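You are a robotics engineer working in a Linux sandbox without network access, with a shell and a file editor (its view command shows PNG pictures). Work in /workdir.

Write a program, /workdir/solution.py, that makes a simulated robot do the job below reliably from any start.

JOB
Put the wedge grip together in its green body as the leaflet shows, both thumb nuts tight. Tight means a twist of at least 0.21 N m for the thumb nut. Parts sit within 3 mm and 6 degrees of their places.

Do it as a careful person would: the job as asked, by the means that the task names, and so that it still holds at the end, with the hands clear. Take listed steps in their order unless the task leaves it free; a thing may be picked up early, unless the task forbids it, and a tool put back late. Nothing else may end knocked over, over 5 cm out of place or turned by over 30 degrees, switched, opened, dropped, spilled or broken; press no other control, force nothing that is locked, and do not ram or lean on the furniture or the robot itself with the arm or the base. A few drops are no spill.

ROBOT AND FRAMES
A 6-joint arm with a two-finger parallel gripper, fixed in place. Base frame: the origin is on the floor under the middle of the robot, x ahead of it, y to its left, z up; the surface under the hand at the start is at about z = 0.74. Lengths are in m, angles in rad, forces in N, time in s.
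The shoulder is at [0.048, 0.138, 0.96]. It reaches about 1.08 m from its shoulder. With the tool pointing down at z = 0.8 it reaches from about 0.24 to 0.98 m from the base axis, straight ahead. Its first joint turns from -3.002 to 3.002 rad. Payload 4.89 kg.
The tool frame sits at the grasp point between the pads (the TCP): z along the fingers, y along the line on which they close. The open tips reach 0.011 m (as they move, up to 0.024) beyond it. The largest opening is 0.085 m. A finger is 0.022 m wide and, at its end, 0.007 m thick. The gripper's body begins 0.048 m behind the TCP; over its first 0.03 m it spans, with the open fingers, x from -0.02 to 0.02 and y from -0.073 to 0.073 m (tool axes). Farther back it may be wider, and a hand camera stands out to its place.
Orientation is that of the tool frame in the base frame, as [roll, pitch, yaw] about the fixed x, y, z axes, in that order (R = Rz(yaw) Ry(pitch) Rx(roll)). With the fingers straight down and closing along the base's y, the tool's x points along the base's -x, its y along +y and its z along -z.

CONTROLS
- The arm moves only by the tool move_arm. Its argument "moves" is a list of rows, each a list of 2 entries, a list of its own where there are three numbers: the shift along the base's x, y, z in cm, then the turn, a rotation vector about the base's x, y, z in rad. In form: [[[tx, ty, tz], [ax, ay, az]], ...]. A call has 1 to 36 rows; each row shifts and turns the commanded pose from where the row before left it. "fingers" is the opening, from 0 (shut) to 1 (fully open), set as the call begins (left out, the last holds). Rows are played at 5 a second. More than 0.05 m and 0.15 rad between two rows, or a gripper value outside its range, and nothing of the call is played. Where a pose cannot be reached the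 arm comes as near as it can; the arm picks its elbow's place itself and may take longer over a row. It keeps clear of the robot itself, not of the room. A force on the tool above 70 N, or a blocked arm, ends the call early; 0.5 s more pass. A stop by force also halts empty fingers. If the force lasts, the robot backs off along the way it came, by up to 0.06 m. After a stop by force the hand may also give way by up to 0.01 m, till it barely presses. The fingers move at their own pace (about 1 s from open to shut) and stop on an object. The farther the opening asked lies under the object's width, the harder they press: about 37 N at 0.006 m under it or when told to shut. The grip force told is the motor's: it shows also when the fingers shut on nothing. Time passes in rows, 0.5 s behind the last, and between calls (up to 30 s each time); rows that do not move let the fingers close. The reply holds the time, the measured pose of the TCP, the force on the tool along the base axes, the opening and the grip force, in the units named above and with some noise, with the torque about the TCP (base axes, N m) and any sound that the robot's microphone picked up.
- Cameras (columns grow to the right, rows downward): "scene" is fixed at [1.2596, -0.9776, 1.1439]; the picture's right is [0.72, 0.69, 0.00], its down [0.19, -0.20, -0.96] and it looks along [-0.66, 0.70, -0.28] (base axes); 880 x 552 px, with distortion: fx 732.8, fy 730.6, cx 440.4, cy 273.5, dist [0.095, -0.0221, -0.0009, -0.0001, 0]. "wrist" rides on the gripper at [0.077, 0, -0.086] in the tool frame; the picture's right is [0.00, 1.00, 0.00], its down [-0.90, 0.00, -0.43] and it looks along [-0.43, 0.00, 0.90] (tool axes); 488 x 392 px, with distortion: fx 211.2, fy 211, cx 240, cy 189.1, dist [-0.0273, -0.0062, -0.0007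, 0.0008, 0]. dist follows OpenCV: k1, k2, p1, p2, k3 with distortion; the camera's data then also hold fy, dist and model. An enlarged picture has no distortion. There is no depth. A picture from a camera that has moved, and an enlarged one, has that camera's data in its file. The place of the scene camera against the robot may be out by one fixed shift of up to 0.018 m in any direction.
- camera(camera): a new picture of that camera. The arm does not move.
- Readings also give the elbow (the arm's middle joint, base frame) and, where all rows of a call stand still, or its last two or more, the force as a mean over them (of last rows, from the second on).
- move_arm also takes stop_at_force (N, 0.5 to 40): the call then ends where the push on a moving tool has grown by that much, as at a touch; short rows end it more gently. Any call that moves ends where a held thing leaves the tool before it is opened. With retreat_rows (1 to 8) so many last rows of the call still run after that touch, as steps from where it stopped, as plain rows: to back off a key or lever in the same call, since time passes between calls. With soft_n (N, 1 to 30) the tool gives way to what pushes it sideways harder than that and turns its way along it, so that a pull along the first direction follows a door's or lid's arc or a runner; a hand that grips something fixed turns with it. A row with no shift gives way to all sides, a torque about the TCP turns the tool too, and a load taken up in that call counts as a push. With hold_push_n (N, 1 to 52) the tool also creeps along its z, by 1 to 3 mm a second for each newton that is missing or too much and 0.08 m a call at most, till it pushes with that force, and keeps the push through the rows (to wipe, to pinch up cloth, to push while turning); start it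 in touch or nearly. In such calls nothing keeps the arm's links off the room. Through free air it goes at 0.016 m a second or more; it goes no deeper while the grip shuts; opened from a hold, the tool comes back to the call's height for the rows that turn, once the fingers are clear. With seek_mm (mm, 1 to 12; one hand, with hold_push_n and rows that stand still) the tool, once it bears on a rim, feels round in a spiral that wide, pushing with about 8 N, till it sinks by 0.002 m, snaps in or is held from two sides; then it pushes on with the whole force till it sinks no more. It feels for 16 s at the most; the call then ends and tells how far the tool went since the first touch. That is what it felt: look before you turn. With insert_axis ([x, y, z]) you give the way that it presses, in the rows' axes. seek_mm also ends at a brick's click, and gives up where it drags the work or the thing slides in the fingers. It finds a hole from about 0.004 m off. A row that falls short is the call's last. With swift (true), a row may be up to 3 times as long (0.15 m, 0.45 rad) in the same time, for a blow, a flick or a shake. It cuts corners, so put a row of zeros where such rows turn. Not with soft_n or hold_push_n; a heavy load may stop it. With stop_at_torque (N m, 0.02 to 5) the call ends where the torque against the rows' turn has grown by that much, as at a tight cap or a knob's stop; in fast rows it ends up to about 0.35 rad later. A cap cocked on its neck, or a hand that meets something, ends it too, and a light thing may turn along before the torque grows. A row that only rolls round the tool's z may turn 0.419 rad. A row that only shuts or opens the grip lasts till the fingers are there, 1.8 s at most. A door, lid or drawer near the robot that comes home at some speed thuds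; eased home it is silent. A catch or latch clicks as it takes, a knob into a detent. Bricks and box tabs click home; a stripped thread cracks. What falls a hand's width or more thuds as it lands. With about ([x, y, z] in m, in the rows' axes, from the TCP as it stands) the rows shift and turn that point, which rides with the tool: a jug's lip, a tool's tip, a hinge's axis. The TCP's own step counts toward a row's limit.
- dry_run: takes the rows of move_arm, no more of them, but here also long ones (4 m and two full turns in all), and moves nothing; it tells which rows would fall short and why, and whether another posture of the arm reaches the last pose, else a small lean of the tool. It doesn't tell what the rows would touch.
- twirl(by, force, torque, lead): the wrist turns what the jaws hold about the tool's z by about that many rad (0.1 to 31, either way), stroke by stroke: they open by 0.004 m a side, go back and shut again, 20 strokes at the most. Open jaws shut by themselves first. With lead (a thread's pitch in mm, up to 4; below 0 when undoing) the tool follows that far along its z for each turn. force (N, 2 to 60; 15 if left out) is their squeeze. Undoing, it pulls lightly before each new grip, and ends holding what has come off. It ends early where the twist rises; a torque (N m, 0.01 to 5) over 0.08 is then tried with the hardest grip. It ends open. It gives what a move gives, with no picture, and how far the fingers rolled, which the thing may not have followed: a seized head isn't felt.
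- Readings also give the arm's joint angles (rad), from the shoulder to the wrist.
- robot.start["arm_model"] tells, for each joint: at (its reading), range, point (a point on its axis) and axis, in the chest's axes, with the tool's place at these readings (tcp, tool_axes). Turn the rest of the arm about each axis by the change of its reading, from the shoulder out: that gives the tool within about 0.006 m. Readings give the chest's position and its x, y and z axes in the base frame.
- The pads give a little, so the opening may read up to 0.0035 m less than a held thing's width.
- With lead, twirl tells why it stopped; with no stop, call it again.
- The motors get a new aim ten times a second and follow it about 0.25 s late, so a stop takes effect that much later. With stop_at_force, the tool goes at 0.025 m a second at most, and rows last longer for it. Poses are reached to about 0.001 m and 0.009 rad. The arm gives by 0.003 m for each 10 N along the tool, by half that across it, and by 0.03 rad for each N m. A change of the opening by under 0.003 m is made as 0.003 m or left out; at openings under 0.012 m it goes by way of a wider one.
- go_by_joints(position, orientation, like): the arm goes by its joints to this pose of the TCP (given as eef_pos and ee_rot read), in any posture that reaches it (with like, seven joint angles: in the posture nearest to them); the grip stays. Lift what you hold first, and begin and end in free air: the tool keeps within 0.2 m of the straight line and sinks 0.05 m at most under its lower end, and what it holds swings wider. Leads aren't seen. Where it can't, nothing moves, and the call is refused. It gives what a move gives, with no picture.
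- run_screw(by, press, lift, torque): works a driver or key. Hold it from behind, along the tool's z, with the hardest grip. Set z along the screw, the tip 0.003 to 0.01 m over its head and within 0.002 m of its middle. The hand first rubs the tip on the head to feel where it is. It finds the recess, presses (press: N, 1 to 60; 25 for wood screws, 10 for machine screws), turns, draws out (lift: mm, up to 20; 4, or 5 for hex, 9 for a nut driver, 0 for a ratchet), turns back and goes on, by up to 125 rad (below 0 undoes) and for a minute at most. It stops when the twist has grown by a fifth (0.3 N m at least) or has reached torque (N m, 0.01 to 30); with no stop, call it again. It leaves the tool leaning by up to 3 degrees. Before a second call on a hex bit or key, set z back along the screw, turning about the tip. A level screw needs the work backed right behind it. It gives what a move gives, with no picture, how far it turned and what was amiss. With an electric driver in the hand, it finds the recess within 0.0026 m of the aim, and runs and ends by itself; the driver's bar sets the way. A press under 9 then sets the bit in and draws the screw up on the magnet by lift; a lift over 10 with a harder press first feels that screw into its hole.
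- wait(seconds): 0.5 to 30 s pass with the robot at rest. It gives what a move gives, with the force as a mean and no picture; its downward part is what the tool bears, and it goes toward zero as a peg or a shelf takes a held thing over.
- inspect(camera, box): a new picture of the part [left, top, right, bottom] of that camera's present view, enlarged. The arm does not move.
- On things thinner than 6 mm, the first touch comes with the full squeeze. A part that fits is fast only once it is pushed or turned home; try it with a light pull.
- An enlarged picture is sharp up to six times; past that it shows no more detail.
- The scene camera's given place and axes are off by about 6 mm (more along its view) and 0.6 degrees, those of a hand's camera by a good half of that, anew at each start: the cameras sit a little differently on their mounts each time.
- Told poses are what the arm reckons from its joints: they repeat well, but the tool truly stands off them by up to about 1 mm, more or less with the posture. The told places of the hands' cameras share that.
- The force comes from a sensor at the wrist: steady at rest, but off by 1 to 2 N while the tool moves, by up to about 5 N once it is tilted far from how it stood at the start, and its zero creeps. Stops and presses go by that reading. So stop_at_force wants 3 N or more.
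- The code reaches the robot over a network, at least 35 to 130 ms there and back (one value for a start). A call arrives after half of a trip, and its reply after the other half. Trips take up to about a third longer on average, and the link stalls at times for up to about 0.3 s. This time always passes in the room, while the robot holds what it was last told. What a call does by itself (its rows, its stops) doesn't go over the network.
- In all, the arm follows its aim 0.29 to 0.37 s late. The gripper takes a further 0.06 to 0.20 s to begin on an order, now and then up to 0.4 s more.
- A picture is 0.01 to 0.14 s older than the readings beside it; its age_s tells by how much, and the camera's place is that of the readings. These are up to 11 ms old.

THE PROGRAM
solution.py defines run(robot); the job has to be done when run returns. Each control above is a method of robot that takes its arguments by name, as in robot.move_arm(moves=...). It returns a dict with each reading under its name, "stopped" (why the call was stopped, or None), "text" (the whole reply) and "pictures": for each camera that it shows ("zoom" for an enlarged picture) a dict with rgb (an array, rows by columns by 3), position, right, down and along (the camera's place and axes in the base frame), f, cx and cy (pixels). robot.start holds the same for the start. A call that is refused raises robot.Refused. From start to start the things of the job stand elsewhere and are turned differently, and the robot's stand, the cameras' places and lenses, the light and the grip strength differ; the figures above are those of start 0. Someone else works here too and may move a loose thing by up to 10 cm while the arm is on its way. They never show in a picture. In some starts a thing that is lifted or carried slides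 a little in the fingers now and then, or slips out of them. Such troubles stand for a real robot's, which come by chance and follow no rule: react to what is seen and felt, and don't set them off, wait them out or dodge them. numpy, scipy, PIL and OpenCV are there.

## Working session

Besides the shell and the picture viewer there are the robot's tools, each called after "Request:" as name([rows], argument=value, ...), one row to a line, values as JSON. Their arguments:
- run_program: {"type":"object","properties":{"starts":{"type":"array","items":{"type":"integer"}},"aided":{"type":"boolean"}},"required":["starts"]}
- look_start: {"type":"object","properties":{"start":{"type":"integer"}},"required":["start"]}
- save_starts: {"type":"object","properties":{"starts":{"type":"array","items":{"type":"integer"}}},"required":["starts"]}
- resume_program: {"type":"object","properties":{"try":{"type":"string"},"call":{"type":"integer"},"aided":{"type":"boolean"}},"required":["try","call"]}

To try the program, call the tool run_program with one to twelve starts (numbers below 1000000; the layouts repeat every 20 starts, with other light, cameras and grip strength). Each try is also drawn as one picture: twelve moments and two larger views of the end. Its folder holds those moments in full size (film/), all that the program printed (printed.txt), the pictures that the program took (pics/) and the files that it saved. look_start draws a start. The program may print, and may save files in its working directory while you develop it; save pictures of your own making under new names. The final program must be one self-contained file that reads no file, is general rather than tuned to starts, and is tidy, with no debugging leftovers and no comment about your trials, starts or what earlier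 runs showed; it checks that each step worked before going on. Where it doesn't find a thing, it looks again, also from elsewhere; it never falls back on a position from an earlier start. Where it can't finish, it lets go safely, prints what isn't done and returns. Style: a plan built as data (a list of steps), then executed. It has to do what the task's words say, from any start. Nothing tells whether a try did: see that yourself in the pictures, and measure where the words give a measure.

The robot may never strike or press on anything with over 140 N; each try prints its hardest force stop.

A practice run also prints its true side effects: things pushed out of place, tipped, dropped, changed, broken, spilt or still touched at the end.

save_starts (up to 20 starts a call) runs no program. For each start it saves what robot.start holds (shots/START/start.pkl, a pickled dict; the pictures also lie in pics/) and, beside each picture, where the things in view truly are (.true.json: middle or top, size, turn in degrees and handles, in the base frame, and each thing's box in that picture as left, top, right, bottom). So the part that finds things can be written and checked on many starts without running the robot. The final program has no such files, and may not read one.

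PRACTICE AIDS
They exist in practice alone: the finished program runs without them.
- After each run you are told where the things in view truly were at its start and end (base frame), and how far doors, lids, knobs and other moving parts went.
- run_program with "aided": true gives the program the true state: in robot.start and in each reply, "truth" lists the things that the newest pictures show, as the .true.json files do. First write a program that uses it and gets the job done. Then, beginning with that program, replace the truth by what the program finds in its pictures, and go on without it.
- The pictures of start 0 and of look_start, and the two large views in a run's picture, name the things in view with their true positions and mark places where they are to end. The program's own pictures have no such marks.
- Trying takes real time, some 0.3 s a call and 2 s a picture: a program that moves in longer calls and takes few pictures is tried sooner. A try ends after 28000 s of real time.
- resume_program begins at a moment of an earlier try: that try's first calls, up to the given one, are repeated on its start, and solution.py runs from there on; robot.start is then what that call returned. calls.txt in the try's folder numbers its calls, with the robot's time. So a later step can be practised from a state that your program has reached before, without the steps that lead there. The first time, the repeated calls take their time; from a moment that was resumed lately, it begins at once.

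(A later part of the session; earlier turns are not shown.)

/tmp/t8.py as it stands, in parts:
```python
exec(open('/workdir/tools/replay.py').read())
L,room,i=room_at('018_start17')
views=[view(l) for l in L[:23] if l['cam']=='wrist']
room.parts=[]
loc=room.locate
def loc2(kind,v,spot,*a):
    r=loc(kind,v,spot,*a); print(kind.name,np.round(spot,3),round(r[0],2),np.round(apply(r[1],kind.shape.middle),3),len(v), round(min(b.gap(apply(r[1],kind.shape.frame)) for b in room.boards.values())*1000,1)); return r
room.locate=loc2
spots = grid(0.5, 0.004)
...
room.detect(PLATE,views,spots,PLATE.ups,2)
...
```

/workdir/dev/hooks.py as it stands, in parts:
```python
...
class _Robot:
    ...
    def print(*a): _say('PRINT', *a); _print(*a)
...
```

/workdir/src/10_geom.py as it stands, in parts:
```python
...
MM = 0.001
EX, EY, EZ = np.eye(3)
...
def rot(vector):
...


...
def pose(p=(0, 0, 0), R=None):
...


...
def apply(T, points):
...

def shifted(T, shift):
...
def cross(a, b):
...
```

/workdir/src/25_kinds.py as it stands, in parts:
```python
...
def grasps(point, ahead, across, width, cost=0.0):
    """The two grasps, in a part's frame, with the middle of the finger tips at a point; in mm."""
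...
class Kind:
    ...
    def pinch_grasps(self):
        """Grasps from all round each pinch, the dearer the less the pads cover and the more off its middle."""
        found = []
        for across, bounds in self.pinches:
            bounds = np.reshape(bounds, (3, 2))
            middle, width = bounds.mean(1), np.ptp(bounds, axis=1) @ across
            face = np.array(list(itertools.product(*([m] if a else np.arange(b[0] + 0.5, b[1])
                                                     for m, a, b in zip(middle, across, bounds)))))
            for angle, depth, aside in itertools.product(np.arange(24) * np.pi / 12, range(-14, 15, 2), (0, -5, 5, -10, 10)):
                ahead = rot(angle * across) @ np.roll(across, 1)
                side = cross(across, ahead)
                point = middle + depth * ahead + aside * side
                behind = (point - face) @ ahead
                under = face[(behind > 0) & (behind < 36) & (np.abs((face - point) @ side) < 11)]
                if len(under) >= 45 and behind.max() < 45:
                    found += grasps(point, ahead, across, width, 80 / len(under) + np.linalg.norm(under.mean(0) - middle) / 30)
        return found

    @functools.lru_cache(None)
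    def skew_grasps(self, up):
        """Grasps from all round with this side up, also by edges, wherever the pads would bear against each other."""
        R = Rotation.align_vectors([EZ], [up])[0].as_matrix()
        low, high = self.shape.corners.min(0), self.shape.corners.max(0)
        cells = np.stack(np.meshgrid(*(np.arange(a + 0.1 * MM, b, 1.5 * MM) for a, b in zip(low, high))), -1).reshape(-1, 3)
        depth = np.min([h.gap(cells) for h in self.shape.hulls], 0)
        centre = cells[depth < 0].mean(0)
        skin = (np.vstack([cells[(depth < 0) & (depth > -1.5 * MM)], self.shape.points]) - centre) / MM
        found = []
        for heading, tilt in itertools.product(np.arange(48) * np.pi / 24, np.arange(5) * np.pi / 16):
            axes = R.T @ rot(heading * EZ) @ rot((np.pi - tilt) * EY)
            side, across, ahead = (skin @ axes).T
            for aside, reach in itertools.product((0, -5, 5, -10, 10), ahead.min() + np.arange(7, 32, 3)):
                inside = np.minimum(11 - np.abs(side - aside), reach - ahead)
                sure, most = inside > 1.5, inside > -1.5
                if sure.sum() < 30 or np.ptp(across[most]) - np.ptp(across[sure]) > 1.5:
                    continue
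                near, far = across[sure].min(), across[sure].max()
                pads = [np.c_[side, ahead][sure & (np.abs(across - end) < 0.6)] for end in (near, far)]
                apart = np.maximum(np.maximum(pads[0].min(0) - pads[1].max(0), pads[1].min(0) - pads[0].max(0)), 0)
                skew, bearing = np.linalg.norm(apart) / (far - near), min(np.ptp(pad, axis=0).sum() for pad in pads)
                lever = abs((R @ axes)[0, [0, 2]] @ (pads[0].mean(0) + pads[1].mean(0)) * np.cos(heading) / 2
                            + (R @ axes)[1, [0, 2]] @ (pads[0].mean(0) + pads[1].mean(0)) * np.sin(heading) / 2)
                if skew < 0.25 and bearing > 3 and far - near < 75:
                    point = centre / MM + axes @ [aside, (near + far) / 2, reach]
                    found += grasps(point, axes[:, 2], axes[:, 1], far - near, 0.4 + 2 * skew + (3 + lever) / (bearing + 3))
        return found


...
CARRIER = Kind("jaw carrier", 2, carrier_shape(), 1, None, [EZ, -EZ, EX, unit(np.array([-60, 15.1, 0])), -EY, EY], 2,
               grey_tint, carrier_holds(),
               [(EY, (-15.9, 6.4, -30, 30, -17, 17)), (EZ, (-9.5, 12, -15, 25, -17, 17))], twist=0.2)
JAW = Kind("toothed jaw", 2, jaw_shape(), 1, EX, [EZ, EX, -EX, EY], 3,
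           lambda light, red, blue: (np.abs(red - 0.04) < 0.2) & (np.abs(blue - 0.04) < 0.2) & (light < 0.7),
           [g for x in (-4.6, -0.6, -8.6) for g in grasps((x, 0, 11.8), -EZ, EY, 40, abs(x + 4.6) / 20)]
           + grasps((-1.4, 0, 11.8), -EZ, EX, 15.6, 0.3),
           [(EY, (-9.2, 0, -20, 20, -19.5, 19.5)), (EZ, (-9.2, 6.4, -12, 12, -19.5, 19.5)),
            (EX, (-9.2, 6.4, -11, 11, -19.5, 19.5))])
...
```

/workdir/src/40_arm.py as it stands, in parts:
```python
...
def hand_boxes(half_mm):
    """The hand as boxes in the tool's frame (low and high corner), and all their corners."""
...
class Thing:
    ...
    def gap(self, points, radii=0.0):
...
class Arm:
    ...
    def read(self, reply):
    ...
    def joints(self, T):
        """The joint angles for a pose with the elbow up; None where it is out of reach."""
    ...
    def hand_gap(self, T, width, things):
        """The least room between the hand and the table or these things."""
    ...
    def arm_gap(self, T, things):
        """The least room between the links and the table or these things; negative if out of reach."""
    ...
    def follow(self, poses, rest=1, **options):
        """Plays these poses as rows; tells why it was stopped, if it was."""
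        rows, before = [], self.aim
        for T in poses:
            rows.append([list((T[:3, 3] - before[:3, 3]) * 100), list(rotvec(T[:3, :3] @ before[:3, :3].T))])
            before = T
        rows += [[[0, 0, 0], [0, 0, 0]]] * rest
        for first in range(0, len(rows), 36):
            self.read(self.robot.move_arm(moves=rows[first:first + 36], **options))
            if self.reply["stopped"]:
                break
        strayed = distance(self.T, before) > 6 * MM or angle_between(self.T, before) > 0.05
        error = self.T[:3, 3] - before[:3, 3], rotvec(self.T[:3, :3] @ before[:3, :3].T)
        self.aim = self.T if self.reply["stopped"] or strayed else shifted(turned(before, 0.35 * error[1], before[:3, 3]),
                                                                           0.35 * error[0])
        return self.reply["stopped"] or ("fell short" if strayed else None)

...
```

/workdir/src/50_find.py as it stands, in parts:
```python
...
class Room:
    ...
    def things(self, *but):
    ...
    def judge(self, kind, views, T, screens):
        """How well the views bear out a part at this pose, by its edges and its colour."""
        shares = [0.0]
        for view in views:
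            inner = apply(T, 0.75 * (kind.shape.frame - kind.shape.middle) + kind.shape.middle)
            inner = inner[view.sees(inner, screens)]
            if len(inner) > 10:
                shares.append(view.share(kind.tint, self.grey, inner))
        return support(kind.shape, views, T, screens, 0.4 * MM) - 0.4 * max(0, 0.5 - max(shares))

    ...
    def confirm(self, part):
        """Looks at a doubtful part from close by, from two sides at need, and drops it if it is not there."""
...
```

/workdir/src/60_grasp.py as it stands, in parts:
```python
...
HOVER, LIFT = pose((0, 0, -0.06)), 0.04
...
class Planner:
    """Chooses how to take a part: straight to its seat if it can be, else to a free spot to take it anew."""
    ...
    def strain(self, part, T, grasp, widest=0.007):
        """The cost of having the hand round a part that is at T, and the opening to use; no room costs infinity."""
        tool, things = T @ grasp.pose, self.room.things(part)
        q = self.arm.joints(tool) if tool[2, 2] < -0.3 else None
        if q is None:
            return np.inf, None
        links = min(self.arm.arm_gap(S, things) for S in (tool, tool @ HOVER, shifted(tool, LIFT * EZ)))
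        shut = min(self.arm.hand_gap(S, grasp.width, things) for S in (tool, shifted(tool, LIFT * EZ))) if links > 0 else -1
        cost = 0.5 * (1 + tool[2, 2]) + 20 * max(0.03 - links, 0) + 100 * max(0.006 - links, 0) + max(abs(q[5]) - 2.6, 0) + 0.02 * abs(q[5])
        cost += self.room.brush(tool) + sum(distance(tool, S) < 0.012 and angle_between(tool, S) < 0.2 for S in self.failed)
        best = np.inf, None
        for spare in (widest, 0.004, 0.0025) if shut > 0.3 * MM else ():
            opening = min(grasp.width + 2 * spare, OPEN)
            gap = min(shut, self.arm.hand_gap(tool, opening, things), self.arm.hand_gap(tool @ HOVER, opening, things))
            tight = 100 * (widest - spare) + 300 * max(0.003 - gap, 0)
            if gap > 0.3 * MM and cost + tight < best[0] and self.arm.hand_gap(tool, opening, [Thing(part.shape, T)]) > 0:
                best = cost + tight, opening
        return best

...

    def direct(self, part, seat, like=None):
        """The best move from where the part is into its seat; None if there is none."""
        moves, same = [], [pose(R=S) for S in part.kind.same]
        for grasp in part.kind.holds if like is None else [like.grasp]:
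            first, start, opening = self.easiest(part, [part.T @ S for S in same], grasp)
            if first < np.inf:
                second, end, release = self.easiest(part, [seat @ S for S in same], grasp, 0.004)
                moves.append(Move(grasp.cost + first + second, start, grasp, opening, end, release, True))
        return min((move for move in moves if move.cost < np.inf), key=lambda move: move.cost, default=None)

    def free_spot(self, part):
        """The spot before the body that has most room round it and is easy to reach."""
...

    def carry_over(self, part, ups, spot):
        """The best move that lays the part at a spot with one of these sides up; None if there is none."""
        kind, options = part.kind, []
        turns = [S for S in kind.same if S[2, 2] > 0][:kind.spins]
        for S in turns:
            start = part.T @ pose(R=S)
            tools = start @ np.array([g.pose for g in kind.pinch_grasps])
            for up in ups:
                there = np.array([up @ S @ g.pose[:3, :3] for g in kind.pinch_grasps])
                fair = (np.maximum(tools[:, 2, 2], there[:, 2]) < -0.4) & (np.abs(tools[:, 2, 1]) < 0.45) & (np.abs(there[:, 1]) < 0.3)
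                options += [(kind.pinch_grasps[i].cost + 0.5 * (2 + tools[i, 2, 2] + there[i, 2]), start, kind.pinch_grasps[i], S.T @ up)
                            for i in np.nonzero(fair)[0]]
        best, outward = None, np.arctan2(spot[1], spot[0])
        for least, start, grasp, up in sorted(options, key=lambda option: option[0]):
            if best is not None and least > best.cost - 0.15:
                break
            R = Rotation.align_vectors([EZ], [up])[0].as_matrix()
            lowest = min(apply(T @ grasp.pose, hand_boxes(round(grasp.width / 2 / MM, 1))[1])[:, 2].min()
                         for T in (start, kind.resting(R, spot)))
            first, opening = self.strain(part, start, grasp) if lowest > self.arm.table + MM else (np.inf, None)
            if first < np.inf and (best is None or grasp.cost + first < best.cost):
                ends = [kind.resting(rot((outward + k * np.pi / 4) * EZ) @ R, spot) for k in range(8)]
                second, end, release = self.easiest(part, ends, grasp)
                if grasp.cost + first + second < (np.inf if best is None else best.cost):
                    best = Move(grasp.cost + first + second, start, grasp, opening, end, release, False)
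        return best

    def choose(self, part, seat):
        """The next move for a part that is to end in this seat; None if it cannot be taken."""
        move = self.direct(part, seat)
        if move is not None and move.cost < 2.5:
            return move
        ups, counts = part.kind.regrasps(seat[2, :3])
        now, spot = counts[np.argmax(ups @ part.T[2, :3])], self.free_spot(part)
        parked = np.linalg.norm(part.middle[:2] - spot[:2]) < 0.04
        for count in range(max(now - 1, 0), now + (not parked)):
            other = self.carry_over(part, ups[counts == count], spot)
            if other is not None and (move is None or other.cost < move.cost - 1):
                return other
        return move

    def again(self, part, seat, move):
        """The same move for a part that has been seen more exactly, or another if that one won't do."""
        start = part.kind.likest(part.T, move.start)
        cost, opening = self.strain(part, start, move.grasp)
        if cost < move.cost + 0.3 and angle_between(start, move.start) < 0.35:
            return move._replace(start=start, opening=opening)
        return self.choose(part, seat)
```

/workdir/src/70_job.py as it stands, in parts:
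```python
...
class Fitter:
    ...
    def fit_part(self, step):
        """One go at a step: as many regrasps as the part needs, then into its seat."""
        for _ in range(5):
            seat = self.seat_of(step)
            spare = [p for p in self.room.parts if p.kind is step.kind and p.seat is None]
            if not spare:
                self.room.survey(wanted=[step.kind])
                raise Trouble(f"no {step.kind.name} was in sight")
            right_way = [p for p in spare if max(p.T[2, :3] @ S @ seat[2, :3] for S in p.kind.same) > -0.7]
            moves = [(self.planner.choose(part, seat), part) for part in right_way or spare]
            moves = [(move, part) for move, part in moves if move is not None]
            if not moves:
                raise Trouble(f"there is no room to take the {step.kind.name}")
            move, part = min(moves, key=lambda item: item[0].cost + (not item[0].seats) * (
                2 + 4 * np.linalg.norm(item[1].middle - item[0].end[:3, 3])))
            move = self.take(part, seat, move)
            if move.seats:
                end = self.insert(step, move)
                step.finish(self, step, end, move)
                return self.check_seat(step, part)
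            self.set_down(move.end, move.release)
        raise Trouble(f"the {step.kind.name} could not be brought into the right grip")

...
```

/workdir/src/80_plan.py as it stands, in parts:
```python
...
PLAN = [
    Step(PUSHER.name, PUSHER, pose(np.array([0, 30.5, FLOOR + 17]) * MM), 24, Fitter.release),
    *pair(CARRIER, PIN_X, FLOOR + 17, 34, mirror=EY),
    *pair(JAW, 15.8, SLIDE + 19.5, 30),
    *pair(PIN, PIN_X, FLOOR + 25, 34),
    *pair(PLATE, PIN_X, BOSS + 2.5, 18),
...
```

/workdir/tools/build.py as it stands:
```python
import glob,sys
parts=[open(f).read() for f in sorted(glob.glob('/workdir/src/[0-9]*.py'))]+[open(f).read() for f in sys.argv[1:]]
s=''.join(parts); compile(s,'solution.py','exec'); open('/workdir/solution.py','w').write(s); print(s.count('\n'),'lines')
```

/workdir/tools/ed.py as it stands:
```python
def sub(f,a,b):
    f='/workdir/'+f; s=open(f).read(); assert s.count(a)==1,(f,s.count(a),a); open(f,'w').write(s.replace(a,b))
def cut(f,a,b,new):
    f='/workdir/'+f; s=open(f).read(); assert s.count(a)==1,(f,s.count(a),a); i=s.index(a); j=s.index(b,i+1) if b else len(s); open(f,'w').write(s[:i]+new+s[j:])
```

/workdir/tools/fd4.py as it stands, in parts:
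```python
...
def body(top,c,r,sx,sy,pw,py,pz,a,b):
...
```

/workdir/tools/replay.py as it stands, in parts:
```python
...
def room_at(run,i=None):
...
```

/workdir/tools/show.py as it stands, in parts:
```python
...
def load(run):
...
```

```bash
cd /workdir; export OMP_NUM_THREADS=1; cat > /tmp/t10.py <<'E'
exec(open('/workdir/tools/replay.py').read())
L,room,i=room_at('015_start11',75); arm=room.arm; pl=Planner(arm,room); kind=JAW
part=max((p for p in room.parts if p.kind is kind and p.seat is None),key=lambda p:p.middle[0])
print(part.T, apply(part.T,JAW.shape.corners)[:,2].min(), arm.table, room.leaflet.T[:3,3])
th=room.things(part)
for head in range(-60,90,10):
    row=[]
    for tilt in range(10,70,10):
        h,t=np.radians([head,tilt]); z=np.array([np.sin(t)*np.cos(h),np.sin(t)*np.sin(h),-np.cos(t)]); y=np.array([-np.sin(h),np.cos(h),0])
        T=pose(part.middle+0.005*EZ-0.02*z,np.c_[np.cross(y,z),y,z])
        row.append(round(arm.arm_gap(T,th)*1000))
    print(head,row)
G=kind.skew_grasps((-1.,0.,0.))
res=[]
for g in G:
    T=part.T@g.pose; q=arm.joints(T)
    if q is None or abs(q[5])>1.6: continue
    if g.width<.048: continue
    res.append((round(float(arm.arm_gap(T,th)),4),round(float(g.cost),2),round(float(g.width),3),round(float(arm.hand_gap(T,g.width+.005,th)),4),(T[:3,3]*1000).round().tolist(),T[:3,2].round(2).tolist()))
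for r in sorted(res,reverse=True)[:12]: print(r)
E
python /tmp/t10.py
```

```text
[[ 0.0002 -0.8318  0.555   1.0087]
 [ 0.0003  0.555   0.8318  0.3159]
 [-1.      0.      0.0003  0.7468]
 [ 0.      0.      0.      1.    ]] 0.7403479685207933 0.740350808317368 [0.4314 0.2644 0.7404]
-60 [-1000, -1000, -1000, -1000, -1000, -1000]
-50 [-1000, -1000, -1000, -1000, -1000, -1000]
-40 [-1000, -1000, -1000, -1000, -1000, -1000]
-30 [-1000, -1000, -1000, -72, -78, -78]
-20 [-1000, -1000, -54, -40, -52, -78]
-10 [-1000, -1000, -31, -21, -31, -59]
0 [-1000, -1000, -18, -8, -18, -43]
10 [-1000, -58, -10, -1, -16, -33]
20 [-1000, -55, -7, -4, -21, -43]
30 [-1000, -59, -9, -4, -16, -31]
40 [-1000, -1000, -15, -3, -12, -37]
50 [-1000, -1000, -27, -13, -21, -48]
60 [-1000, -1000, -50, -30, -36, -62]
70 [-1000, -1000, -1000, -60, -59, -78]
80 [-1000, -1000, -1000, -1000, -1000, -1000]
(-0.0002, 0.78, 0.054, 0.0022, [993.0, 313.0, 765.0], [0.54, 0.11, -0.83])
(-0.0036, 0.76, 0.054, 0.005, [997.0, 314.0, 767.0], [0.54, 0.11, -0.83])
(-0.0037, 0.64, 0.054, -0.0003, [995.0, 313.0, 762.0], [0.54, 0.11, -0.83])
(-0.005, 0.74, 0.054, 0.0023, [999.0, 313.0, 765.0], [0.53, 0.18, -0.83])
(-0.0051, 0.69, 0.054, -0.003, [997.0, 312.0, 759.0], [0.53, 0.18, -0.83])
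(-0.0053, 1.11, 0.053, 0.0019, [1000.0, 311.0, 764.0], [0.5, 0.25, -0.83])
(-0.0071, 0.84, 0.054, 0.0044, [997.0, 314.0, 768.0], [0.69, 0.14, -0.71])
(-0.0072, 0.84, 0.054, 0.0079, [1000.0, 314.0, 772.0], [0.69, 0.14, -0.71])
(-0.0072, 0.76, 0.054, 0.0078, [1001.0, 314.0, 770.0], [0.54, 0.11, -0.83])
(-0.0072, 0.63, 0.054, 0.0025, [999.0, 314.0, 765.0], [0.54, 0.11, -0.83])
(-0.0072, 0.58, 0.054, -0.0028, [996.0, 313.0, 760.0], [0.54, 0.11, -0.83])
(-0.0075, 0.84, 0.054, 0.0008, [994.0, 313.0, 765.0], [0.69, 0.14, -0.71])
```

```bash
cd /workdir; export OMP_NUM_THREADS=1; cat > /tmp/e.py <<'E'
exec(open('/workdir/tools/ed.py').read())
cut('src/25_kinds.py','''        for heading, tilt in itertools.product(np.arange(48)''','''        return found


def carrier_holds''','''        for heading, tilt in itertools.product(np.radians(np.arange(0, 360, 7.5)), np.radians((0, 15, 27, 35, 41, 47))):
            axes = R.T @ rot(heading * EZ) @ rot((np.pi - tilt) * EY)
            side, across, ahead = (skin @ axes).T
            for aside, reach in itertools.product((0, -4, 4, -8, 8), ahead.min() + np.arange(7, 32, 2)):
                inside = np.minimum(11 - np.abs(side - aside), reach - ahead)
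                sure, most = inside > 1.2, inside > -1.2
                if sure.sum() < 30 or np.ptp(across[most]) - np.ptp(across[sure]) > 1.2:
                    continue
                ends = across[sure].min(), across[sure].max()
                a, b = (np.c_[side, ahead][sure & (np.abs(across - end) < 0.6)] for end in ends)
                skew = np.linalg.norm(np.max([a.min(0) - b.max(0), b.min(0) - a.max(0), (0, 0)], 0)) / np.ptp(ends)
                bearing = min(np.ptp(pad, axis=0).sum() for pad in (a, b))
                lever = abs((a.mean(0) + b.mean(0)) / 2 @ (-np.cos(tilt), np.sin(tilt)))
                if skew < 0.25 and bearing > 3 and np.ptp(ends) < 75:
                    found += grasps(centre / MM + axes @ (aside, np.mean(ends), reach), axes[:, 2], axes[:, 1], np.ptp(ends),
                                    0.4 + 2 * skew + (3 + lever) / (bearing + 3))
''')
cut('src/60_grasp.py','''        if q is None:
            return np.inf, None''','''        shut = ''','''        if q is None or self.arm.arm_gap(tool, things) < 0:
            return np.inf, None
        links = min(self.arm.arm_gap(S, things) for S in (tool, tool @ HOVER, shifted(tool, LIFT * EZ)))
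''')
sub('src/60_grasp.py','def direct(self, part, seat, like=None):','def direct(self, part, seat):')
sub('src/60_grasp.py','part.kind.holds if like is None else [like.grasp]','part.kind.holds')
cut('src/60_grasp.py','''    def carry_over(''','''        best, outward''','''    def carry_over(self, part, choices, ups, spot):
        """The best move, by one of these grasps, that lays the part at a spot with one of these sides up; or None."""
        kind, options = part.kind, []
        poses = np.reshape([grasp.pose for grasp in choices], (-1, 4, 4))
        for S in [S for S in kind.same if S[2, 2] > 0][:kind.spins]:
            start = part.T @ pose(R=S)
            tools = start @ poses
            for up in ups:
                there = up @ S @ poses[:, :3, :3]
                fair = (np.maximum(tools[:, 2, 2], there[:, 2]) < -0.4) & (np.abs(tools[:, 2, 1]) < 0.45) & (np.abs(there[:, 1]) < 0.3)
                options += [(choices[i].cost + 0.5 * (2 + tools[i, 2, 2] + there[i, 2]), start, choices[i], S.T @ up)
                            for i in np.nonzero(fair)[0]]
''')
sub('src/60_grasp.py','(best is None or grasp.cost + first < best.cost):','(best is None or grasp.cost + first < best.cost - 0.2):')
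cut('src/60_grasp.py','''        now, spot = counts''','''    def again''','''        now, spot = np.argmax(ups @ part.T[2, :3]), self.free_spot(part)
        ways = [(lambda: part.kind.pinch_grasps, ups[counts == counts[now] - 1], 0.5)]
        if np.linalg.norm(part.middle[:2] - spot[:2]) > 0.04:
            ways += [(lambda: part.kind.pinch_grasps, ups[counts == counts[now]], 1.2),
                     (lambda: part.kind.skew_grasps(tuple(ups[now])), ups[[now]], 1.2)]
        least = np.inf if move is None else move.cost
        for choices, sides, delay in ways:
            other = self.carry_over(part, choices(), sides, spot) if least > delay + 1 else None
            if other is not None and other.cost + delay < least:
                move, least = other, other.cost + delay
        return move

''')
# sunk candidates
sub('src/50_find.py','''        """How well the views bear out a part at this pose, by its edges and its colour."""
''','''        """How well the views bear out a part at this pose, by its edges and its colour; none lies within a board."""
        lifted = apply(T, kind.shape.frame) + 4 * MM * EZ
        sunk = any(board.hulls[0].gap(lifted).min() < -2.5 * MM for board in self.boards.values())
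''')
sub('src/50_find.py','- 0.4 * max(0, 0.5 - max(shares))','- 0.4 * max(0, 0.5 - max(shares)) - 0.25 * sunk')
E
python /tmp/e.py; cat > /tmp/t9.py <<'E'
exec(open('/workdir/tools/replay.py').read())
for run,idx,kind in (('018_start15',None,CARRIER),('018_start19',None,CARRIER),('015_start11',75,JAW)):
    L,room,i=room_at(run,idx or len(load(run))-1); arm=room.arm; pl=Planner(arm,room)
    part=max((p for p in room.parts if p.kind is kind and p.seat is None),key=lambda p:p.middle[0])
    for step in [s for s in PLAN if s.kind is kind]:
        t=time.time(); m=pl.choose(part,room.body.T@step.seat)
        if m is None: print(run,None); continue
        T=m.start@m.grasp.pose; th=room.things(part)
        print(run,f'{time.time()-t:.1f}s cost {m.cost:.2f} {m.grasp.cost:.2f} w {m.grasp.width:.3f} open {m.opening:.3f} gap {arm.arm_gap(T,th):.4f} hand {arm.hand_gap(T,m.opening,th):.4f}',arm.joints(T),T[:3,3],T[:3,2],m.end[2,:3])
E
python /tmp/t9.py; python /tmp/t8.py
```

```text
018_start15 2.9s cost 0.91 0.63 w 0.032 open 0.046 gap 0.0218 hand 0.0134 [0.1297 1.211  0.7362 2.3791 1.7655 0.3969] [0.9932 0.2099 0.7919] [ 0.4323 -0.1387 -0.891 ] [0. 0. 1.]
018_start15 0.7s cost 0.91 0.63 w 0.032 open 0.046 gap 0.0218 hand 0.0134 [0.1297 1.211  0.7362 2.3791 1.7655 0.3969] [0.9932 0.2099 0.7919] [ 0.4323 -0.1387 -0.891 ] [0. 0. 1.]
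018_start19 4.9s cost 1.71 0.63 w 0.032 open 0.046 gap 0.0017 hand 0.0176 [-0.8002  0.9926  1.1252  2.4341  1.614   0.1329] [ 0.7482 -0.5317  0.7897] [ 0.1855 -0.2531 -0.9495] [0. 0. 1.]
018_start19 5.0s cost 1.71 0.63 w 0.032 open 0.046 gap 0.0017 hand 0.0176 [-0.8002  0.9926  1.1252  2.4341  1.614   0.1329] [ 0.7482 -0.5317  0.7897] [ 0.1855 -0.2531 -0.9495] [0. 0. 1.]
015_start11 5.0s cost 2.64 0.76 w 0.054 open 0.068 gap 0.0006 hand 0.0047 [ 0.1853  1.2702  0.7772  2.6584  1.5639 -0.0095] [0.9931 0.3128 0.7651] [ 0.5626  0.1125 -0.819 ] [-1.  0.  0.]
015_start11 2.6s cost 2.64 0.76 w 0.054 open 0.068 gap 0.0006 hand 0.0047 [ 0.1853  1.2702  0.7772  2.6584  1.5639 -0.0095] [0.9931 0.3128 0.7651] [ 0.5626  0.1125 -0.819 ] [-1.  0.  0.]
keeper plate [0.475 0.622 0.757] 0.75 [0.472 0.621 0.761] 2 0.5
keeper plate [0.418 0.565 0.757] 0.7 [0.42  0.569 0.761] 3 0.5
keeper plate [0.492 0.605 0.747] 0.54 [0.49  0.607 0.747] 3 -4.5
keeper plate [0.481 0.593 0.747] 0.45 [0.479 0.592 0.743] 3 -2.5
keeper plate [0.444 0.557 0.747] 0.42 [0.427 0.566 0.75 ] 3 -4.2
keeper plate [0.453 0.639 0.747] 0.54 [0.459 0.626 0.76 ] 2 -0.5
[(array([0.472, 0.621, 0.761]), True), (array([0.42 , 0.569, 0.761]), True)]
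```

```bash
cd /workdir; export OMP_NUM_THREADS=1; cat > /tmp/e.py <<'E'
exec(open('/workdir/tools/ed.py').read())
sub('src/60_grasp.py','''        cost = 0.5 * (1 + tool[2, 2]) + 20 * max(0.03 - links, 0) + 100 * max(0.006 - links, 0) + max(abs(q[5]) - 2.6, 0) + 0.02 * abs(q[5])
''','''        cost = 0.5 * (1 + tool[2, 2]) + 20 * max(0.03 - links, 0) + 200 * max(0.005 - links, 0)
        cost += max(abs(q[5]) - 2.6, 0) + 0.02 * abs(q[5])
''')
sub('src/70_job.py','''            if not moves:
                raise''','''            if not moves:
                for part in spare:
                    self.room.confirm(part)
                raise''')
E
python /tmp/e.py; python /tmp/t9.py; python tools/build.py dev/hooks.py
```

```text
018_start15 2.8s cost 0.91 0.63 w 0.032 open 0.046 gap 0.0218 hand 0.0134 [0.1297 1.211  0.7362 2.3791 1.7655 0.3969] [0.9932 0.2099 0.7919] [ 0.4323 -0.1387 -0.891 ] [0. 0. 1.]
018_start15 0.7s cost 0.91 0.63 w 0.032 open 0.046 gap 0.0218 hand 0.0134 [0.1297 1.211  0.7362 2.3791 1.7655 0.3969] [0.9932 0.2099 0.7919] [ 0.4323 -0.1387 -0.891 ] [0. 0. 1.]
018_start19 4.4s cost 1.66 0.81 w 0.032 open 0.046 gap 0.0041 hand 0.0151 [-0.7936  0.9738  1.2506  2.679   1.635   0.1316] [ 0.7465 -0.529   0.7875] [ 0.2616 -0.3574 -0.8966] [0. 0. 1.]
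018_start19 4.6s cost 1.66 0.81 w 0.032 open 0.046 gap 0.0041 hand 0.0151 [-0.7936  0.9738  1.2506  2.679   1.635   0.1316] [ 0.7465 -0.529   0.7875] [ 0.2616 -0.3574 -0.8966] [0. 0. 1.]
015_start11 5.1s cost 2.98 0.76 w 0.054 open 0.068 gap 0.0006 hand 0.0047 [ 0.1853  1.2702  0.7772  2.6584  1.5639 -0.0095] [0.9931 0.3128 0.7651] [ 0.5626  0.1125 -0.819 ] [-1.  0.  0.]
015_start11 2.7s cost 2.98 0.76 w 0.054 open 0.068 gap 0.0006 hand 0.0047 [ 0.1853  1.2702  0.7772  2.6584  1.5639 -0.0095] [0.9931 0.3128 0.7651] [ 0.5626  0.1125 -0.819 ] [-1.  0.  0.]
1890 lines
```

Request:
run_program(starts=[11,15,19,17], aided=true)

```text
start 11: the program ran to its end; ended at 400 s after 194 calls; force stops 0; side effects: none; picture: runs/019_start11/film.png
truly, at the start (base frame, m): pusher block middle [0.792, 0.15, 0.765], turned 147.0 degrees; jaw carrier middle [0.889, 0.192, 0.765], turned -33.0 degrees; toothed jaw middle [1.009, 0.316, 0.748], turned 60.0 degrees; jaw carrier middle [0.74, 0.061, 0.757], turned 63.0 degrees; toothed jaw middle [0.725, 0.26, 0.748], turned -5.0 degrees; guide pin middle [0.428, 0.492, 0.773], turned 135.0 degrees; keeper plate middle [0.542, 0.62, 0.76], turned -45.0 degrees; guide pin middle [0.385, 0.534, 0.773], turned 135.0 degrees; keeper plate middle [0.49, 0.568, 0.76], turned 135.0 degrees; thumb nut middle [0.471, 0.663, 0.758], turned 65.0 degrees; thumb nut middle [0.392, 0.626, 0.758], turned 135.0 degrees; wedge grip leaflet middle [0.432, 0.265, 0.873], turned 131.0 degrees; blue t-shirt middle [0.251, 0.723, 0.79], its own corners (two of the hem, then the upper outer ends) [[0.289, 0.626, 0.746], [0.28, 0.659, 0.745], [0.347, 0.683, 0.774], [0.337, 0.675, 0.748]], the middle of its top edge [0.226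, 0.777, 0.825], 12% lying open; pin board middle [0.449, 0.598, 0.754], turned 135.0 degrees; laundry tub middle [0.252, 0.73, 0.78], turned 135.0 degrees
truly, at the end (base frame, m): pusher block middle [0.614, 0.402, 0.773], turned 135.0 degrees; jaw carrier middle [0.668, 0.406, 0.773], turned -45.0 degrees; toothed jaw middle [1.036, 0.315, 0.748], turned 142.0 degrees; jaw carrier middle [0.619, 0.456, 0.773], turned 135.0 degrees; toothed jaw middle [0.671, 0.573, 0.748], turned 131.0 degrees; guide pin middle [0.428, 0.492, 0.773], turned 135.0 degrees; keeper plate middle [0.542, 0.62, 0.76], turned -45.0 degrees; guide pin middle [0.385, 0.534, 0.773], turned 135.0 degrees; keeper plate middle [0.49, 0.568, 0.76], turned 135.0 degrees; thumb nut middle [0.471, 0.663, 0.758], turned 65.0 degrees; thumb nut middle [0.392, 0.626, 0.758], turned 135.0 degrees; grip body middle [0.636, 0.424, 0.774], turned 135.0 degrees; pin board middle [0.449, 0.598, 0.754], turned 135.0 degrees; wedge grip leaflet middle [0.432, 0.265, 0.873], turned 131.0 degrees; jaw board middle [0.847, 0.234, 0.744], turned 147.0 degrees
right toothed jaw: the fingers shut to 0.000 m on the toothed jaw
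right toothed jaw: there is no room to take the toothed jaw
right toothed jaw: there is no room to take the toothed jaw
right toothed jaw: there is no room to take the toothed jaw
right toothed jaw: there is no room to take the toothed jaw
right toothed jaw: there is no room to take the toothed jaw
right toothed jaw: there is no room to take the toothed jaw
right toothed jaw: there is no room to take the toothed jaw
right toothed jaw: there is no room to take the toothed jaw
right toothed jaw: there is no room to take the toothed jaw
right toothed jaw: there is no room to take the toothed jaw
right toothed jaw: there is no room to take the toothed jaw
right toothed jaw: there is no room to take the toothed jaw
right toothed jaw: there is no room to take the toothed jaw
right toothed jaw: there is no room to take the toothed jaw
right toothed jaw: there is no room to take the toothed jaw
not done: right toothed jaw, left toothed jaw, right guide pin, left guide pin, right keeper plate, left keeper plate, right thumb nut, left thumb nut

start 15: the program ran to its end; ended at 1062 s after 429 calls; force stops 0; side effects: none; picture: runs/019_start15/film.png
truly, at the start (base frame, m): pusher block middle [0.916, 0.009, 0.757], turned 85.0 degrees; jaw carrier middle [0.924, 0.126, 0.765], turned -48.0 degrees; toothed jaw middle [0.924, 0.262, 0.767], turned 166.0 degrees; jaw carrier middle [1.0, 0.205, 0.765], turned -108.0 degrees; toothed jaw middle [0.78, -0.036, 0.759], turned -4.0 degrees; guide pin middle [0.478, 0.415, 0.773], turned 129.0 degrees; keeper plate middle [0.605, 0.531, 0.76], turned -51.0 degrees; guide pin middle [0.44, 0.461, 0.773], turned 129.0 degrees; keeper plate middle [0.548, 0.484, 0.76], turned 129.0 degrees; thumb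 nut middle [0.487, 0.588, 0.758], turned -137.0 degrees; thumb nut middle [0.457, 0.552, 0.758], turned 129.0 degrees; wedge grip leaflet middle [0.511, 0.171, 0.873], turned 134.0 degrees
truly, at the end (base frame, m): pusher block middle [0.685, 0.332, 0.773], turned 135.0 degrees; jaw carrier middle [0.739, 0.336, 0.773], turned -45.0 degrees; toothed jaw middle [0.724, 0.351, 0.779], turned -45.0 degrees; jaw carrier middle [0.69, 0.385, 0.773], turned 135.0 degrees; toothed jaw middle [0.704, 0.371, 0.779], turned 135.0 degrees; guide pin middle [0.692, 0.383, 0.781], turned -19.0 degrees; keeper plate middle [0.756, 0.319, 0.793], turned -45.0 degrees; guide pin middle [0.737, 0.338, 0.781], turned 40.0 degrees; keeper plate middle [0.673, 0.403, 0.793], turned 135.0 degrees; thumb nut middle [0.769, 0.306, 0.806], turned -129.0 degrees; thumb nut middle [0.659, 0.416, 0.806], turned 30.0 degrees; grip body middle [0.707, 0.353, 0.774], turned 135.0 degrees; jaw board middle [0.895, 0.177, 0.744], turned 132.0 degrees; wedge grip leaflet middle [0.512, 0.171, 0.873], turned 134.0 degrees; pin board middle [0.51, 0.518, 0.754], turned 129.0 degrees
right toothed jaw: the arm was stopped on its way (stopped in row 10: the held thing left the tool; the commanded pose is now the measured one)
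left toothed jaw: the arm was stopped on its way (stopped in row 7: the held thing left the tool; the commanded pose is now the measured one)
right guide pin: the guide pin has shifted too far in the fingers
the wedge grip is together

start 19: the program ran to its end; ended at 928 s after 359 calls; force stops 0; side effects: none; picture: runs/019_start19/film.png
truly, at the start (base frame, m): pusher block middle [0.387, -0.499, 0.757], turned 121.0 degrees; jaw carrier middle [0.597, -0.485, 0.765], turned -111.0 degrees; toothed jaw middle [0.467, -0.245, 0.759], turned 165.0 degrees; jaw carrier middle [0.748, -0.536, 0.762], turned -144.0 degrees; toothed jaw middle [0.711, -0.459, 0.767], turned 144.0 degrees; guide pin middle [0.507, 0.052, 0.773], turned 87.0 degrees; keeper plate middle [0.68, 0.052, 0.76], turned -93.0 degrees; guide pin middle [0.511, 0.112, 0.773], turned 87.0 degrees; keeper plate middle [0.606, 0.056, 0.76], turned 87.0 degrees; thumb nut middle [0.644, 0.16, 0.758], turned -172.0 degrees; thumb nut middle [0.584, 0.168, 0.758], turned 87.0 degrees; blue t-shirt middle [0.539, 0.334, 0.79], its own corners (two of the hem, then the upper outer ends) [[0.497, 0.238, 0.746], [0.515, 0.268, 0.745], [0.579, 0.237, 0.774], [0.565, 0.239, 0.748]], the middle of its top edge [0.56, 0.39, 0.825], 12% lying open; pin board middle [0.601, 0.107, 0.754], turned 87.0 degrees; laundry tub middle [0.545, 0.338, 0.78], turned 90.0 degrees; grip body middle [0.599, -0.15, 0.774], turned 90.0 degrees
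truly, at the end (base frame, m): pusher block middle [0.569, -0.15, 0.773], turned 90.0 degrees; jaw carrier middle [0.61, -0.185, 0.773], turned -90.0 degrees; toothed jaw middle [0.61, -0.165, 0.779], turned -90.0 degrees; jaw carrier middle [0.611, -0.115, 0.773], turned 90.0 degrees; toothed jaw middle [0.611, -0.136, 0.779], turned 90.0 degrees; guide pin middle [0.611, -0.182, 0.781], turned 4.0 degrees; keeper plate middle [0.61, -0.209, 0.793], turned -90.0 degrees; guide pin middle [0.611, -0.119, 0.781], turned -5.0 degrees; keeper plate middle [0.61, -0.091, 0.793], turned 90.0 degrees; thumb nut middle [0.61, -0.072, 0.806], turned 144.0 degrees; thumb nut middle [0.61, -0.228, 0.806], turned -16.0 degrees; grip body middle [0.6, -0.15, 0.774], turned 90.0 degrees; wedge grip leaflet middle [0.337, -0.192, 0.873], turned 90.0 degrees; jaw board middle [0.628, -0.435, 0.744], turned 69.0 degrees; pin board middle [0.601, 0.107, 0.754], turned 87.0 degrees
the wedge grip is together

start 17: the program ran to its end; ended at 903 s after 333 calls; force stops 0; side effects: none; picture: runs/019_start17/film.png
truly, at the start (base frame, m): pusher block middle [0.704, 0.113, 0.763], turned -174.0 degrees; jaw carrier middle [0.808, 0.191, 0.765], turned -36.0 degrees; toothed jaw middle [0.85, 0.116, 0.748], turned 92.0 degrees; jaw carrier middle [0.856, 0.249, 0.765], turned 60.0 degrees; toothed jaw middle [0.641, 0.241, 0.765], turned -121.0 degrees; guide pin middle [0.357, 0.491, 0.773], turned 135.0 degrees; keeper plate middle [0.472, 0.62, 0.76], turned -45.0 degrees; guide pin middle [0.315, 0.534, 0.773], turned 135.0 degrees; keeper plate middle [0.419, 0.568, 0.76], turned 135.0 degrees; thumb nut middle [0.385, 0.689, 0.758], turned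 135.0 degrees; thumb nut middle [0.322, 0.626, 0.758], turned 135.0 degrees; wedge grip leaflet middle [0.39, 0.24, 0.873], turned 135.0 degrees; grip body middle [0.565, 0.424, 0.774], turned 135.0 degrees; jaw board middle [0.768, 0.234, 0.744], turned 144.0 degrees
truly, at the end (base frame, m): pusher block middle [0.544, 0.403, 0.773], turned 134.0 degrees; jaw carrier middle [0.597, 0.406, 0.773], turned -45.0 degrees; toothed jaw middle [0.583, 0.421, 0.779], turned -45.0 degrees; jaw carrier middle [0.549, 0.456, 0.773], turned 135.0 degrees; toothed jaw middle [0.563, 0.442, 0.779], turned 135.0 degrees; guide pin middle [0.551, 0.454, 0.781], turned 43.0 degrees; keeper plate middle [0.531, 0.473, 0.793], turned 135.0 degrees; guide pin middle [0.596, 0.408, 0.781], turned 43.0 degrees; keeper plate middle [0.615, 0.39, 0.793], turned -45.0 degrees; thumb nut middle [0.628, 0.376, 0.806], turned 28.0 degrees; thumb nut middle [0.518, 0.486, 0.806], turned 60.0 degrees; grip body middle [0.565, 0.424, 0.774], turned 135.0 degrees; jaw board middle [0.768, 0.234, 0.744], turned 144.0 degrees; wedge grip leaflet middle [0.39, 0.24, 0.873], turned 135.0 degrees; pin board middle [0.378, 0.598, 0.754], turned 135.0 degrees
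the wedge grip is together
```

```bash
cd /workdir; export OMP_NUM_THREADS=1; awk '/STEP right toothed/{f=1} f' runs/019_start11/trace.txt | sed -e 's/move_arm //' -e 's/, /,/g' | cut -c1-220 | head -70
```

```text
STEP right toothed jaw # 107
  choose [5.2s #107] cost 3.16 seats False w 54 open 68 rel 68 pick [993.3,312.8,765.0][180.0,35.0,-168.7] end [660.3,584.3,765.5][-180.0,35.0,130.5]
  choose [1.6s #107] cost 0.60 seats False w 40 open 54 rel 54 pick [723.5,261.2,773.0][-177.3,-1.0,-94.8] end [670.6,572.3,772.2][-180.0,0.0,-139.5]
    #108 11  t 190.1 [695.1,260.4,824.9] F [0.3,-0.9,0.1] w 0.0371 0.1 
  examine [0.1s #109] True toothed jaw [724.1,260.1,746.9][85.0,90.0,170.3] views [55] [0.82] err[-0.9,0.1,0.3] yaw -5.0 tilt 90
    #110 3 {'fingers': 0.633} t 192.0 [695.1,260.4,824.9] F [0.0,-0.8,0.1] w 0.0541 0.0 
    #111 15  t 195.8 [724.4,260.5,831.3] F [-0.5,-1.0,0.8] w 0.0541 0.0 
  examine [0.1s #112] True toothed jaw [724.1,260.4,746.9][-149.8,90.0,-64.2] views [55,56] [0.81,0.81] err[-0.9,0.4,0.3] yaw -5.0 tilt 90
    #113 2  t 197.2 [724.4,260.5,831.3] F [-0.3,-0.8,0.8] w 0.0541 0.1 
    #114 16 {'stop_at_force': 6} t 201.2 [724.4,260.8,772.0] F [-0.4,-1.1,-0.1] w 0.0541 0.0 
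    #115 6 {'fingers': 0.0} t 203.5 [724.4,260.8,772.2] F [-0.5,-1.5,0.1] w 0.0401 20.7 
    #116 12 {'stop_at_force': 18} t 206.6 [724.0,260.7,811.2] F [0.4,-1.2,-1.2] w 0.0401 20.4 
  take [0.5s #116] cost 0.60 seats False w 40 open 54 rel 54 pick [724.1,260.4,772.0][-180.0,-0.0,-94.4] end [670.6,572.3,772.2][-180.0,0.0,-139.5]
    #117 19  t 211.3 [670.7,572.5,797.0] F [-0.2,-1.2,-1.5] w 0.0401 20.8 
  look_at_grip [0.4s #119] grip [0.6,0.0,24.7][88.0,-89.5,-88.6] views [57,58] [0.72,0.4] err[-0.7,0.2,0.6] yaw -45.0 tilt 90
    #120 2  t 213.1 [670.9,572.5,791.7] F [0.4,-1.0,-0.9] w 0.0401 20.4 
    #121 11 {'stop_at_force': 4} t 215.1 [671.1,572.4,772.1] F [-0.8,-1.2,-0.7] w 0.0401 19.7 stopped in row 7: the force on the tool changed by as much as was asked; the commanded pose now lies on the row's line,as far 
    #122 3 {'fingers': 0.633} t 216.7 [671.1,572.4,772.3] F [-0.5,-1.0,0.5] w 0.0537 0.1 
    #123 8 {'stop_at_force': 12} t 219.0 [671.0,572.4,796.9] F [-0.3,-1.0,0.5] w 0.0537 0.0 
    #124 3  t 220.3 [670.9,572.5,826.9] F [-0.2,-0.7,0.2] w 0.0537 0.2 
  set_down [0.6s #124] 
  choose [2.7s #124] cost 3.16 seats False w 54 open 68 rel 68 pick [993.3,312.8,765.0][180.0,35.0,-168.7] end [746.9,500.8,765.6][-180.0,35.0,122.8]
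  choose [0.3s #124] None
    #125 26  t 229.3 [972.3,278.6,830.5] F [-0.7,-0.6,-0.2] w 0.0537 0.1 
  examine [0.0s #126] True toothed jaw [1008.6,316.0,746.9][31.1,90.0,87.4] views [59] [0.92] err[-0.4,-0.0,0.3] yaw 60.0 tilt 90
    #127 3 {'fingers': 0.802} t 231.2 [972.3,278.7,830.6] F [-0.5,-0.6,-0.2] w 0.0687 0.1 
    #128 23  t 236.6 [958.6,306.1,813.8] F [0.0,-0.4,-0.8] w 0.0687 0.1 
  examine [0.1s #129] True toothed jaw [1007.9,315.8,746.9][38.2,90.0,94.4] views [59,60] [0.44,0.91] err[-1.1,-0.2,0.3] yaw 60.0 tilt 90
    #130 2  t 238.0 [958.7,306.1,814.0] F [0.1,-0.4,-0.8] w 0.0687 0.2 
    #131 16 {'stop_at_force': 6} t 241.9 [992.1,310.6,770.8] F [-0.3,-0.3,-0.8] w 0.0683 0.0 
    #132 7 {'fingers': 0.0} t 248.8 [992.2,311.4,771.8] F [-0.7,-0.7,1.7] w 0.0 10.9 
    #133 7 {'fingers': 0.802} t 251.8 [992.1,312.1,770.5] F [0.5,-0.7,-0.8] w 0.0683 0.1 
    #134 8 {'stop_at_force': 12} t 254.1 [977.3,309.2,785.8] F [-0.1,-0.6,-0.5] w 0.0683 0.2 
    #135 3  t 255.4 [960.6,305.9,810.6] F [0.5,-0.6,-1.2] w 0.0683 0.1 
  take TROUBLE the fingers shut to 0.000 m on the toothed jaw
PRINT right toothed jaw: the fingers shut to 0.000 m on the toothed jaw
  choose [2.8s #135] cost 3.48 seats False w 41 open 55 rel 55 pick [990.8,291.8,769.8][-180.0,-41.0,48.7] end [728.0,495.3,770.2][180.0,-41.0,-19.7]
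  choose [0.3s #135] None
    #136 5  t 260.3 [960.6,313.8,812.3] F [0.0,-1.3,-0.4] w 0.0683 0.1 
  examine [1.2s #137] True toothed jaw [1035.2,314.9,746.9][-17.0,90.0,35.1] views [61] [0.9] err[-0.8,-0.1,0.3] yaw 142.0 tilt 90
  choose [2.2s #137] None
  take TROUBLE there is no room to take the toothed jaw
PRINT right toothed jaw: there is no room to take the toothed jaw
  choose [2.2s #137] None
  choose [0.3s #137] None
    #138 4  t 267.9 [979.2,314.8,819.2] F [-0.2,-0.3,-0.2] w 0.0683 0.1 
  examine [0.1s #139] True toothed jaw [1035.1,315.1,746.9][-31.7,90.0,20.4] views [62] [0.91] err[-0.9,0.1,0.3] yaw 142.0 tilt 90
  confirm [0.1s #139] toothed jaw True
    #140 13  t 271.5 [701.1,585.0,869.5] F [0.2,-0.6,-0.3] w 0.0683 0.1 
  examine [0.0s #141] True toothed jaw [670.6,572.6,746.9][13.0,90.0,52.9] views [63] [0.89] err[-0.4,-0.4,0.3] yaw 131.0 tilt 90
  confirm [0.2s #141] toothed jaw True
PRINT right toothed jaw: there is no room to take the toothed jaw
  choose [2.2s #141] None
  choose [0.3s #141] None
    #142 13  t 277.6 [979.2,315.0,820.3] F [-0.3,-0.6,-0.7] w 0.0683 0.2 
  examine [0.1s #143] True toothed jaw [1036.3,315.2,746.9][-70.4,90.0,-18.4] views [64] [0.91] err[0.3,0.2,0.3] yaw 142.0 tilt 90
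  confirm [0.1s #143] toothed jaw True
    #144 13  t 281.2 [701.4,585.5,869.4] F [-0.3,-1.4,-0.3] w 0.0683 0.1 
  examine [0.1s #145] True toothed jaw [670.6,572.5,746.9][7.9,90.0,47.9] views [65] [0.91] err[-0.4,-0.5,0.3] yaw 131.0 tilt 90
  confirm [0.2s #145] toothed jaw True
PRINT right toothed jaw: there is no room to take the toothed jaw
  choose [2.2s #145] None
  choose [0.3s #145] None
    #146 13  t 287.3 [980.9,314.1,820.3] F [0.5,-0.8,-0.2] w 0.0683 0.0 
  examine [0.1s #147] True toothed jaw [1035.3,315.0,746.9][-80.1,90.0,-28.0] views [66] [0.91] err[-0.7,-0.0,0.3] yaw 142.0 tilt 90
  confirm [0.1s #147] toothed jaw True
    #148 13  t 290.9 [701.6,585.6,870.1] F [-0.9,-0.8,0.1] w 0.0683 0.1 
  examine [0.0s #149] True toothed jaw [670.6,572.7,746.9][5.5,90.0,45.4] views [67] [0.89] err[-0.4,-0.3,0.3] yaw 131.0 tilt 90
  confirm [0.2s #149] toothed jaw True
PRINT right toothed jaw: there is no room to take the toothed jaw
```

```bash
cd /workdir; export OMP_NUM_THREADS=1; cat > /tmp/t11.py <<'E'
exec(open('/workdir/tools/replay.py').read())
L,room,i=room_at('019_start11',63); arm=room.arm; pl=Planner(arm,room); kind=JAW
part=min((p for p in room.parts if p.kind is kind and p.seat is None),key=lambda p:p.middle[0])
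print(part.T, pl.free_spot(part))
th=room.things(part)
R=Rotation.from_euler('xyz',[180,35,-168.7],degrees=True).as_matrix()
for p in ([992.1,310.6,770.8],[992.5,312.6,765]):
    T=pose(np.array(p)/1000,R); print(arm.joints(T),arm.arm_gap(T,th))
res=[]
for g in JAW.pinch_grasps:
    T=part.T@g.pose
    if T[2,2]>-.4 or abs(T[2,1])>.3 or abs(g.pose[2,2])<.4 or abs(g.pose[2,1])>.3: continue
    q=arm.joints(T)
    low=apply(T,hand_boxes(round(g.width/2/MM,1))[1])[:,2].min()-arm.table
    if low>.001: res.append((tuple(T[:3,2].round(2)),q is not None, round(arm.arm_gap(T,th),3), round(low,3), pl.strain(part,part.T,g)[0]))
import collections
for k in sorted({r[0] for r in res}):
    rr=[r for r in res if r[0]==k]; print(np.array(k),len(rr),sum(r[1] for r in rr),max(r[2] for r in rr),min(r[4] for r in rr))
E
python /tmp/t11.py; grep -n "131\b" runs/019_start11/calls.txt | head -3
```

```text
[[ 0.0001 -0.642   0.7667  0.6706]
 [ 0.0001  0.7667  0.642   0.5726]
 [-1.      0.      0.0001  0.7469]
 [ 0.      0.      0.      1.    ]] [0.6706 0.5723 0.7407]
[ 0.1829  1.2563  0.7907  2.6578  1.5626 -0.0118] 0.0058484000814008905
[ 0.1851  1.2683  0.7814  2.6605  1.5639 -0.0099] 0.0011899339698656095
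[-0.66 -0.56 -0.5 ] 24 0 -1.0 inf
[-0.54 -0.45 -0.71] 44 0 -1.0 inf
[-0.38 -0.32 -0.87] 46 0 -1.0 inf
[ 0.38  0.32 -0.87] 46 23 0.049 inf
[ 0.54  0.45 -0.71] 44 22 0.018 inf
[ 0.66  0.56 -0.5 ] 24 0 -1.0 inf
73:73 131.2 s move_arm
74:74 131.3 s inspect
75:75 131.5 s inspect
```

```bash
cd /workdir; cat dev/probe.py | head -50; for r in 016_start11 017_start11; do echo $r; cut -c1-250 runs/$r/printed.txt | head -40; done
```

```text
import pickle
def run(robot):
    arm=Arm(robot); out=[]
    def J(): return np.delete(arm.reply['joint angles'],2)
    def P(q1,q2): return arm.frame(np.array([q1,q2,0.35,q2+0.35+1.1,1.57,0.0]))[0]
    def goq(T): return arm.follow(arm.arc(arm.aim,T,0)[::-2][::-1])
    arm.straight(shifted(arm.aim,0.15*EZ))
    def leaf():
        r=robot.camera(camera='scene'); return [(t['centre'],t['yaw']) for t in r.get('truth') or [] if 'leaf' in t['name']]
    l=leaf(); zero=l and l[0][1]<110
    for q1 in ((-0.3,-0.5,-0.65,-0.8,-0.95) if zero else (0.7,0.5,0.35,0.2,0.05)):
        goq(P(q1,0.5))
        q0=0.7 if zero else 1.0
        goq(P(q1,q0))
        for q2 in np.arange(q0+.02,1.37,0.02):
            s=arm.follow([P(q1,q2)],rest=1)
            out.append((q1,q2,J(),s))
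            if s or q2-J()[1]>0.008: break
        j=J()
        arm.aim=arm.T; goq(P(q1,0.5))
        print('  ',q1,round(q2,3),j[:3].round(3).tolist(),(s or '')[:60],leaf())
    pickle.dump(out,open('out.pkl','wb'))
016_start11
-0.35 None [-0.35  0.8   0.45  2.15  1.56  0.  ]
   -0.35 1.49 [-3.470e-01  1.491e+00  4.500e-01  2.841e+00  1.580e+00  2.000e-03] None
-0.2 None [-0.2   0.8   0.45  2.15  1.56 -0.  ]
   -0.2 1.49 [-2.010e-01  1.489e+00  4.490e-01  2.834e+00  1.569e+00 -2.000e-03] None
-0.05 None [-0.05  0.8   0.46  2.16  1.57  0.  ]
   -0.05 1.49 [-5.100e-02  1.487e+00  4.540e-01  2.840e+00  1.571e+00 -2.000e-03] None
0.1 None [ 0.1   0.8   0.46  2.16  1.57 -0.  ]
   0.1 1.49 [0.099 1.491 0.449 2.836 1.567 0.   ] None
0.25 None [0.25 0.8  0.45 2.15 1.57 0.  ]
   0.25 1.31 [0.251 1.302 0.452 2.665 1.571 0.003] fell short
0.4 None [0.4  0.8  0.46 2.15 1.57 0.  ]
   0.4 1.32 [0.396 1.278 0.499 2.688 1.564 0.   ] stopped in row 2: the arm was blocked (upper arm on something outside); the commanded pose is now the measured one
0.55 None [0.55 0.8  0.45 2.15 1.57 0.  ]
   0.55 1.3 [0.55  1.297 0.447 2.649 1.569 0.   ] fell short
0.7 None [0.7  0.8  0.45 2.15 1.57 0.  ]
   0.7 1.31 [ 7.000e-01  1.304e+00  4.500e-01  2.658e+00  1.567e+00 -2.000e-03] fell short
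017_start11
   0.7 1.28 [0.7, 1.272, 0.349] fell short []
   0.5 1.28 [0.499, 1.218, 0.421] stopped in row 2: the arm was blocked (upper arm on somethin []
   0.35 1.12 [0.349, 1.112, 0.367]  []
   0.2 1.28 [0.201, 1.274, 0.353] fell short []
   0.05 1.28 [0.052, 1.278, 0.346] fell short []
```

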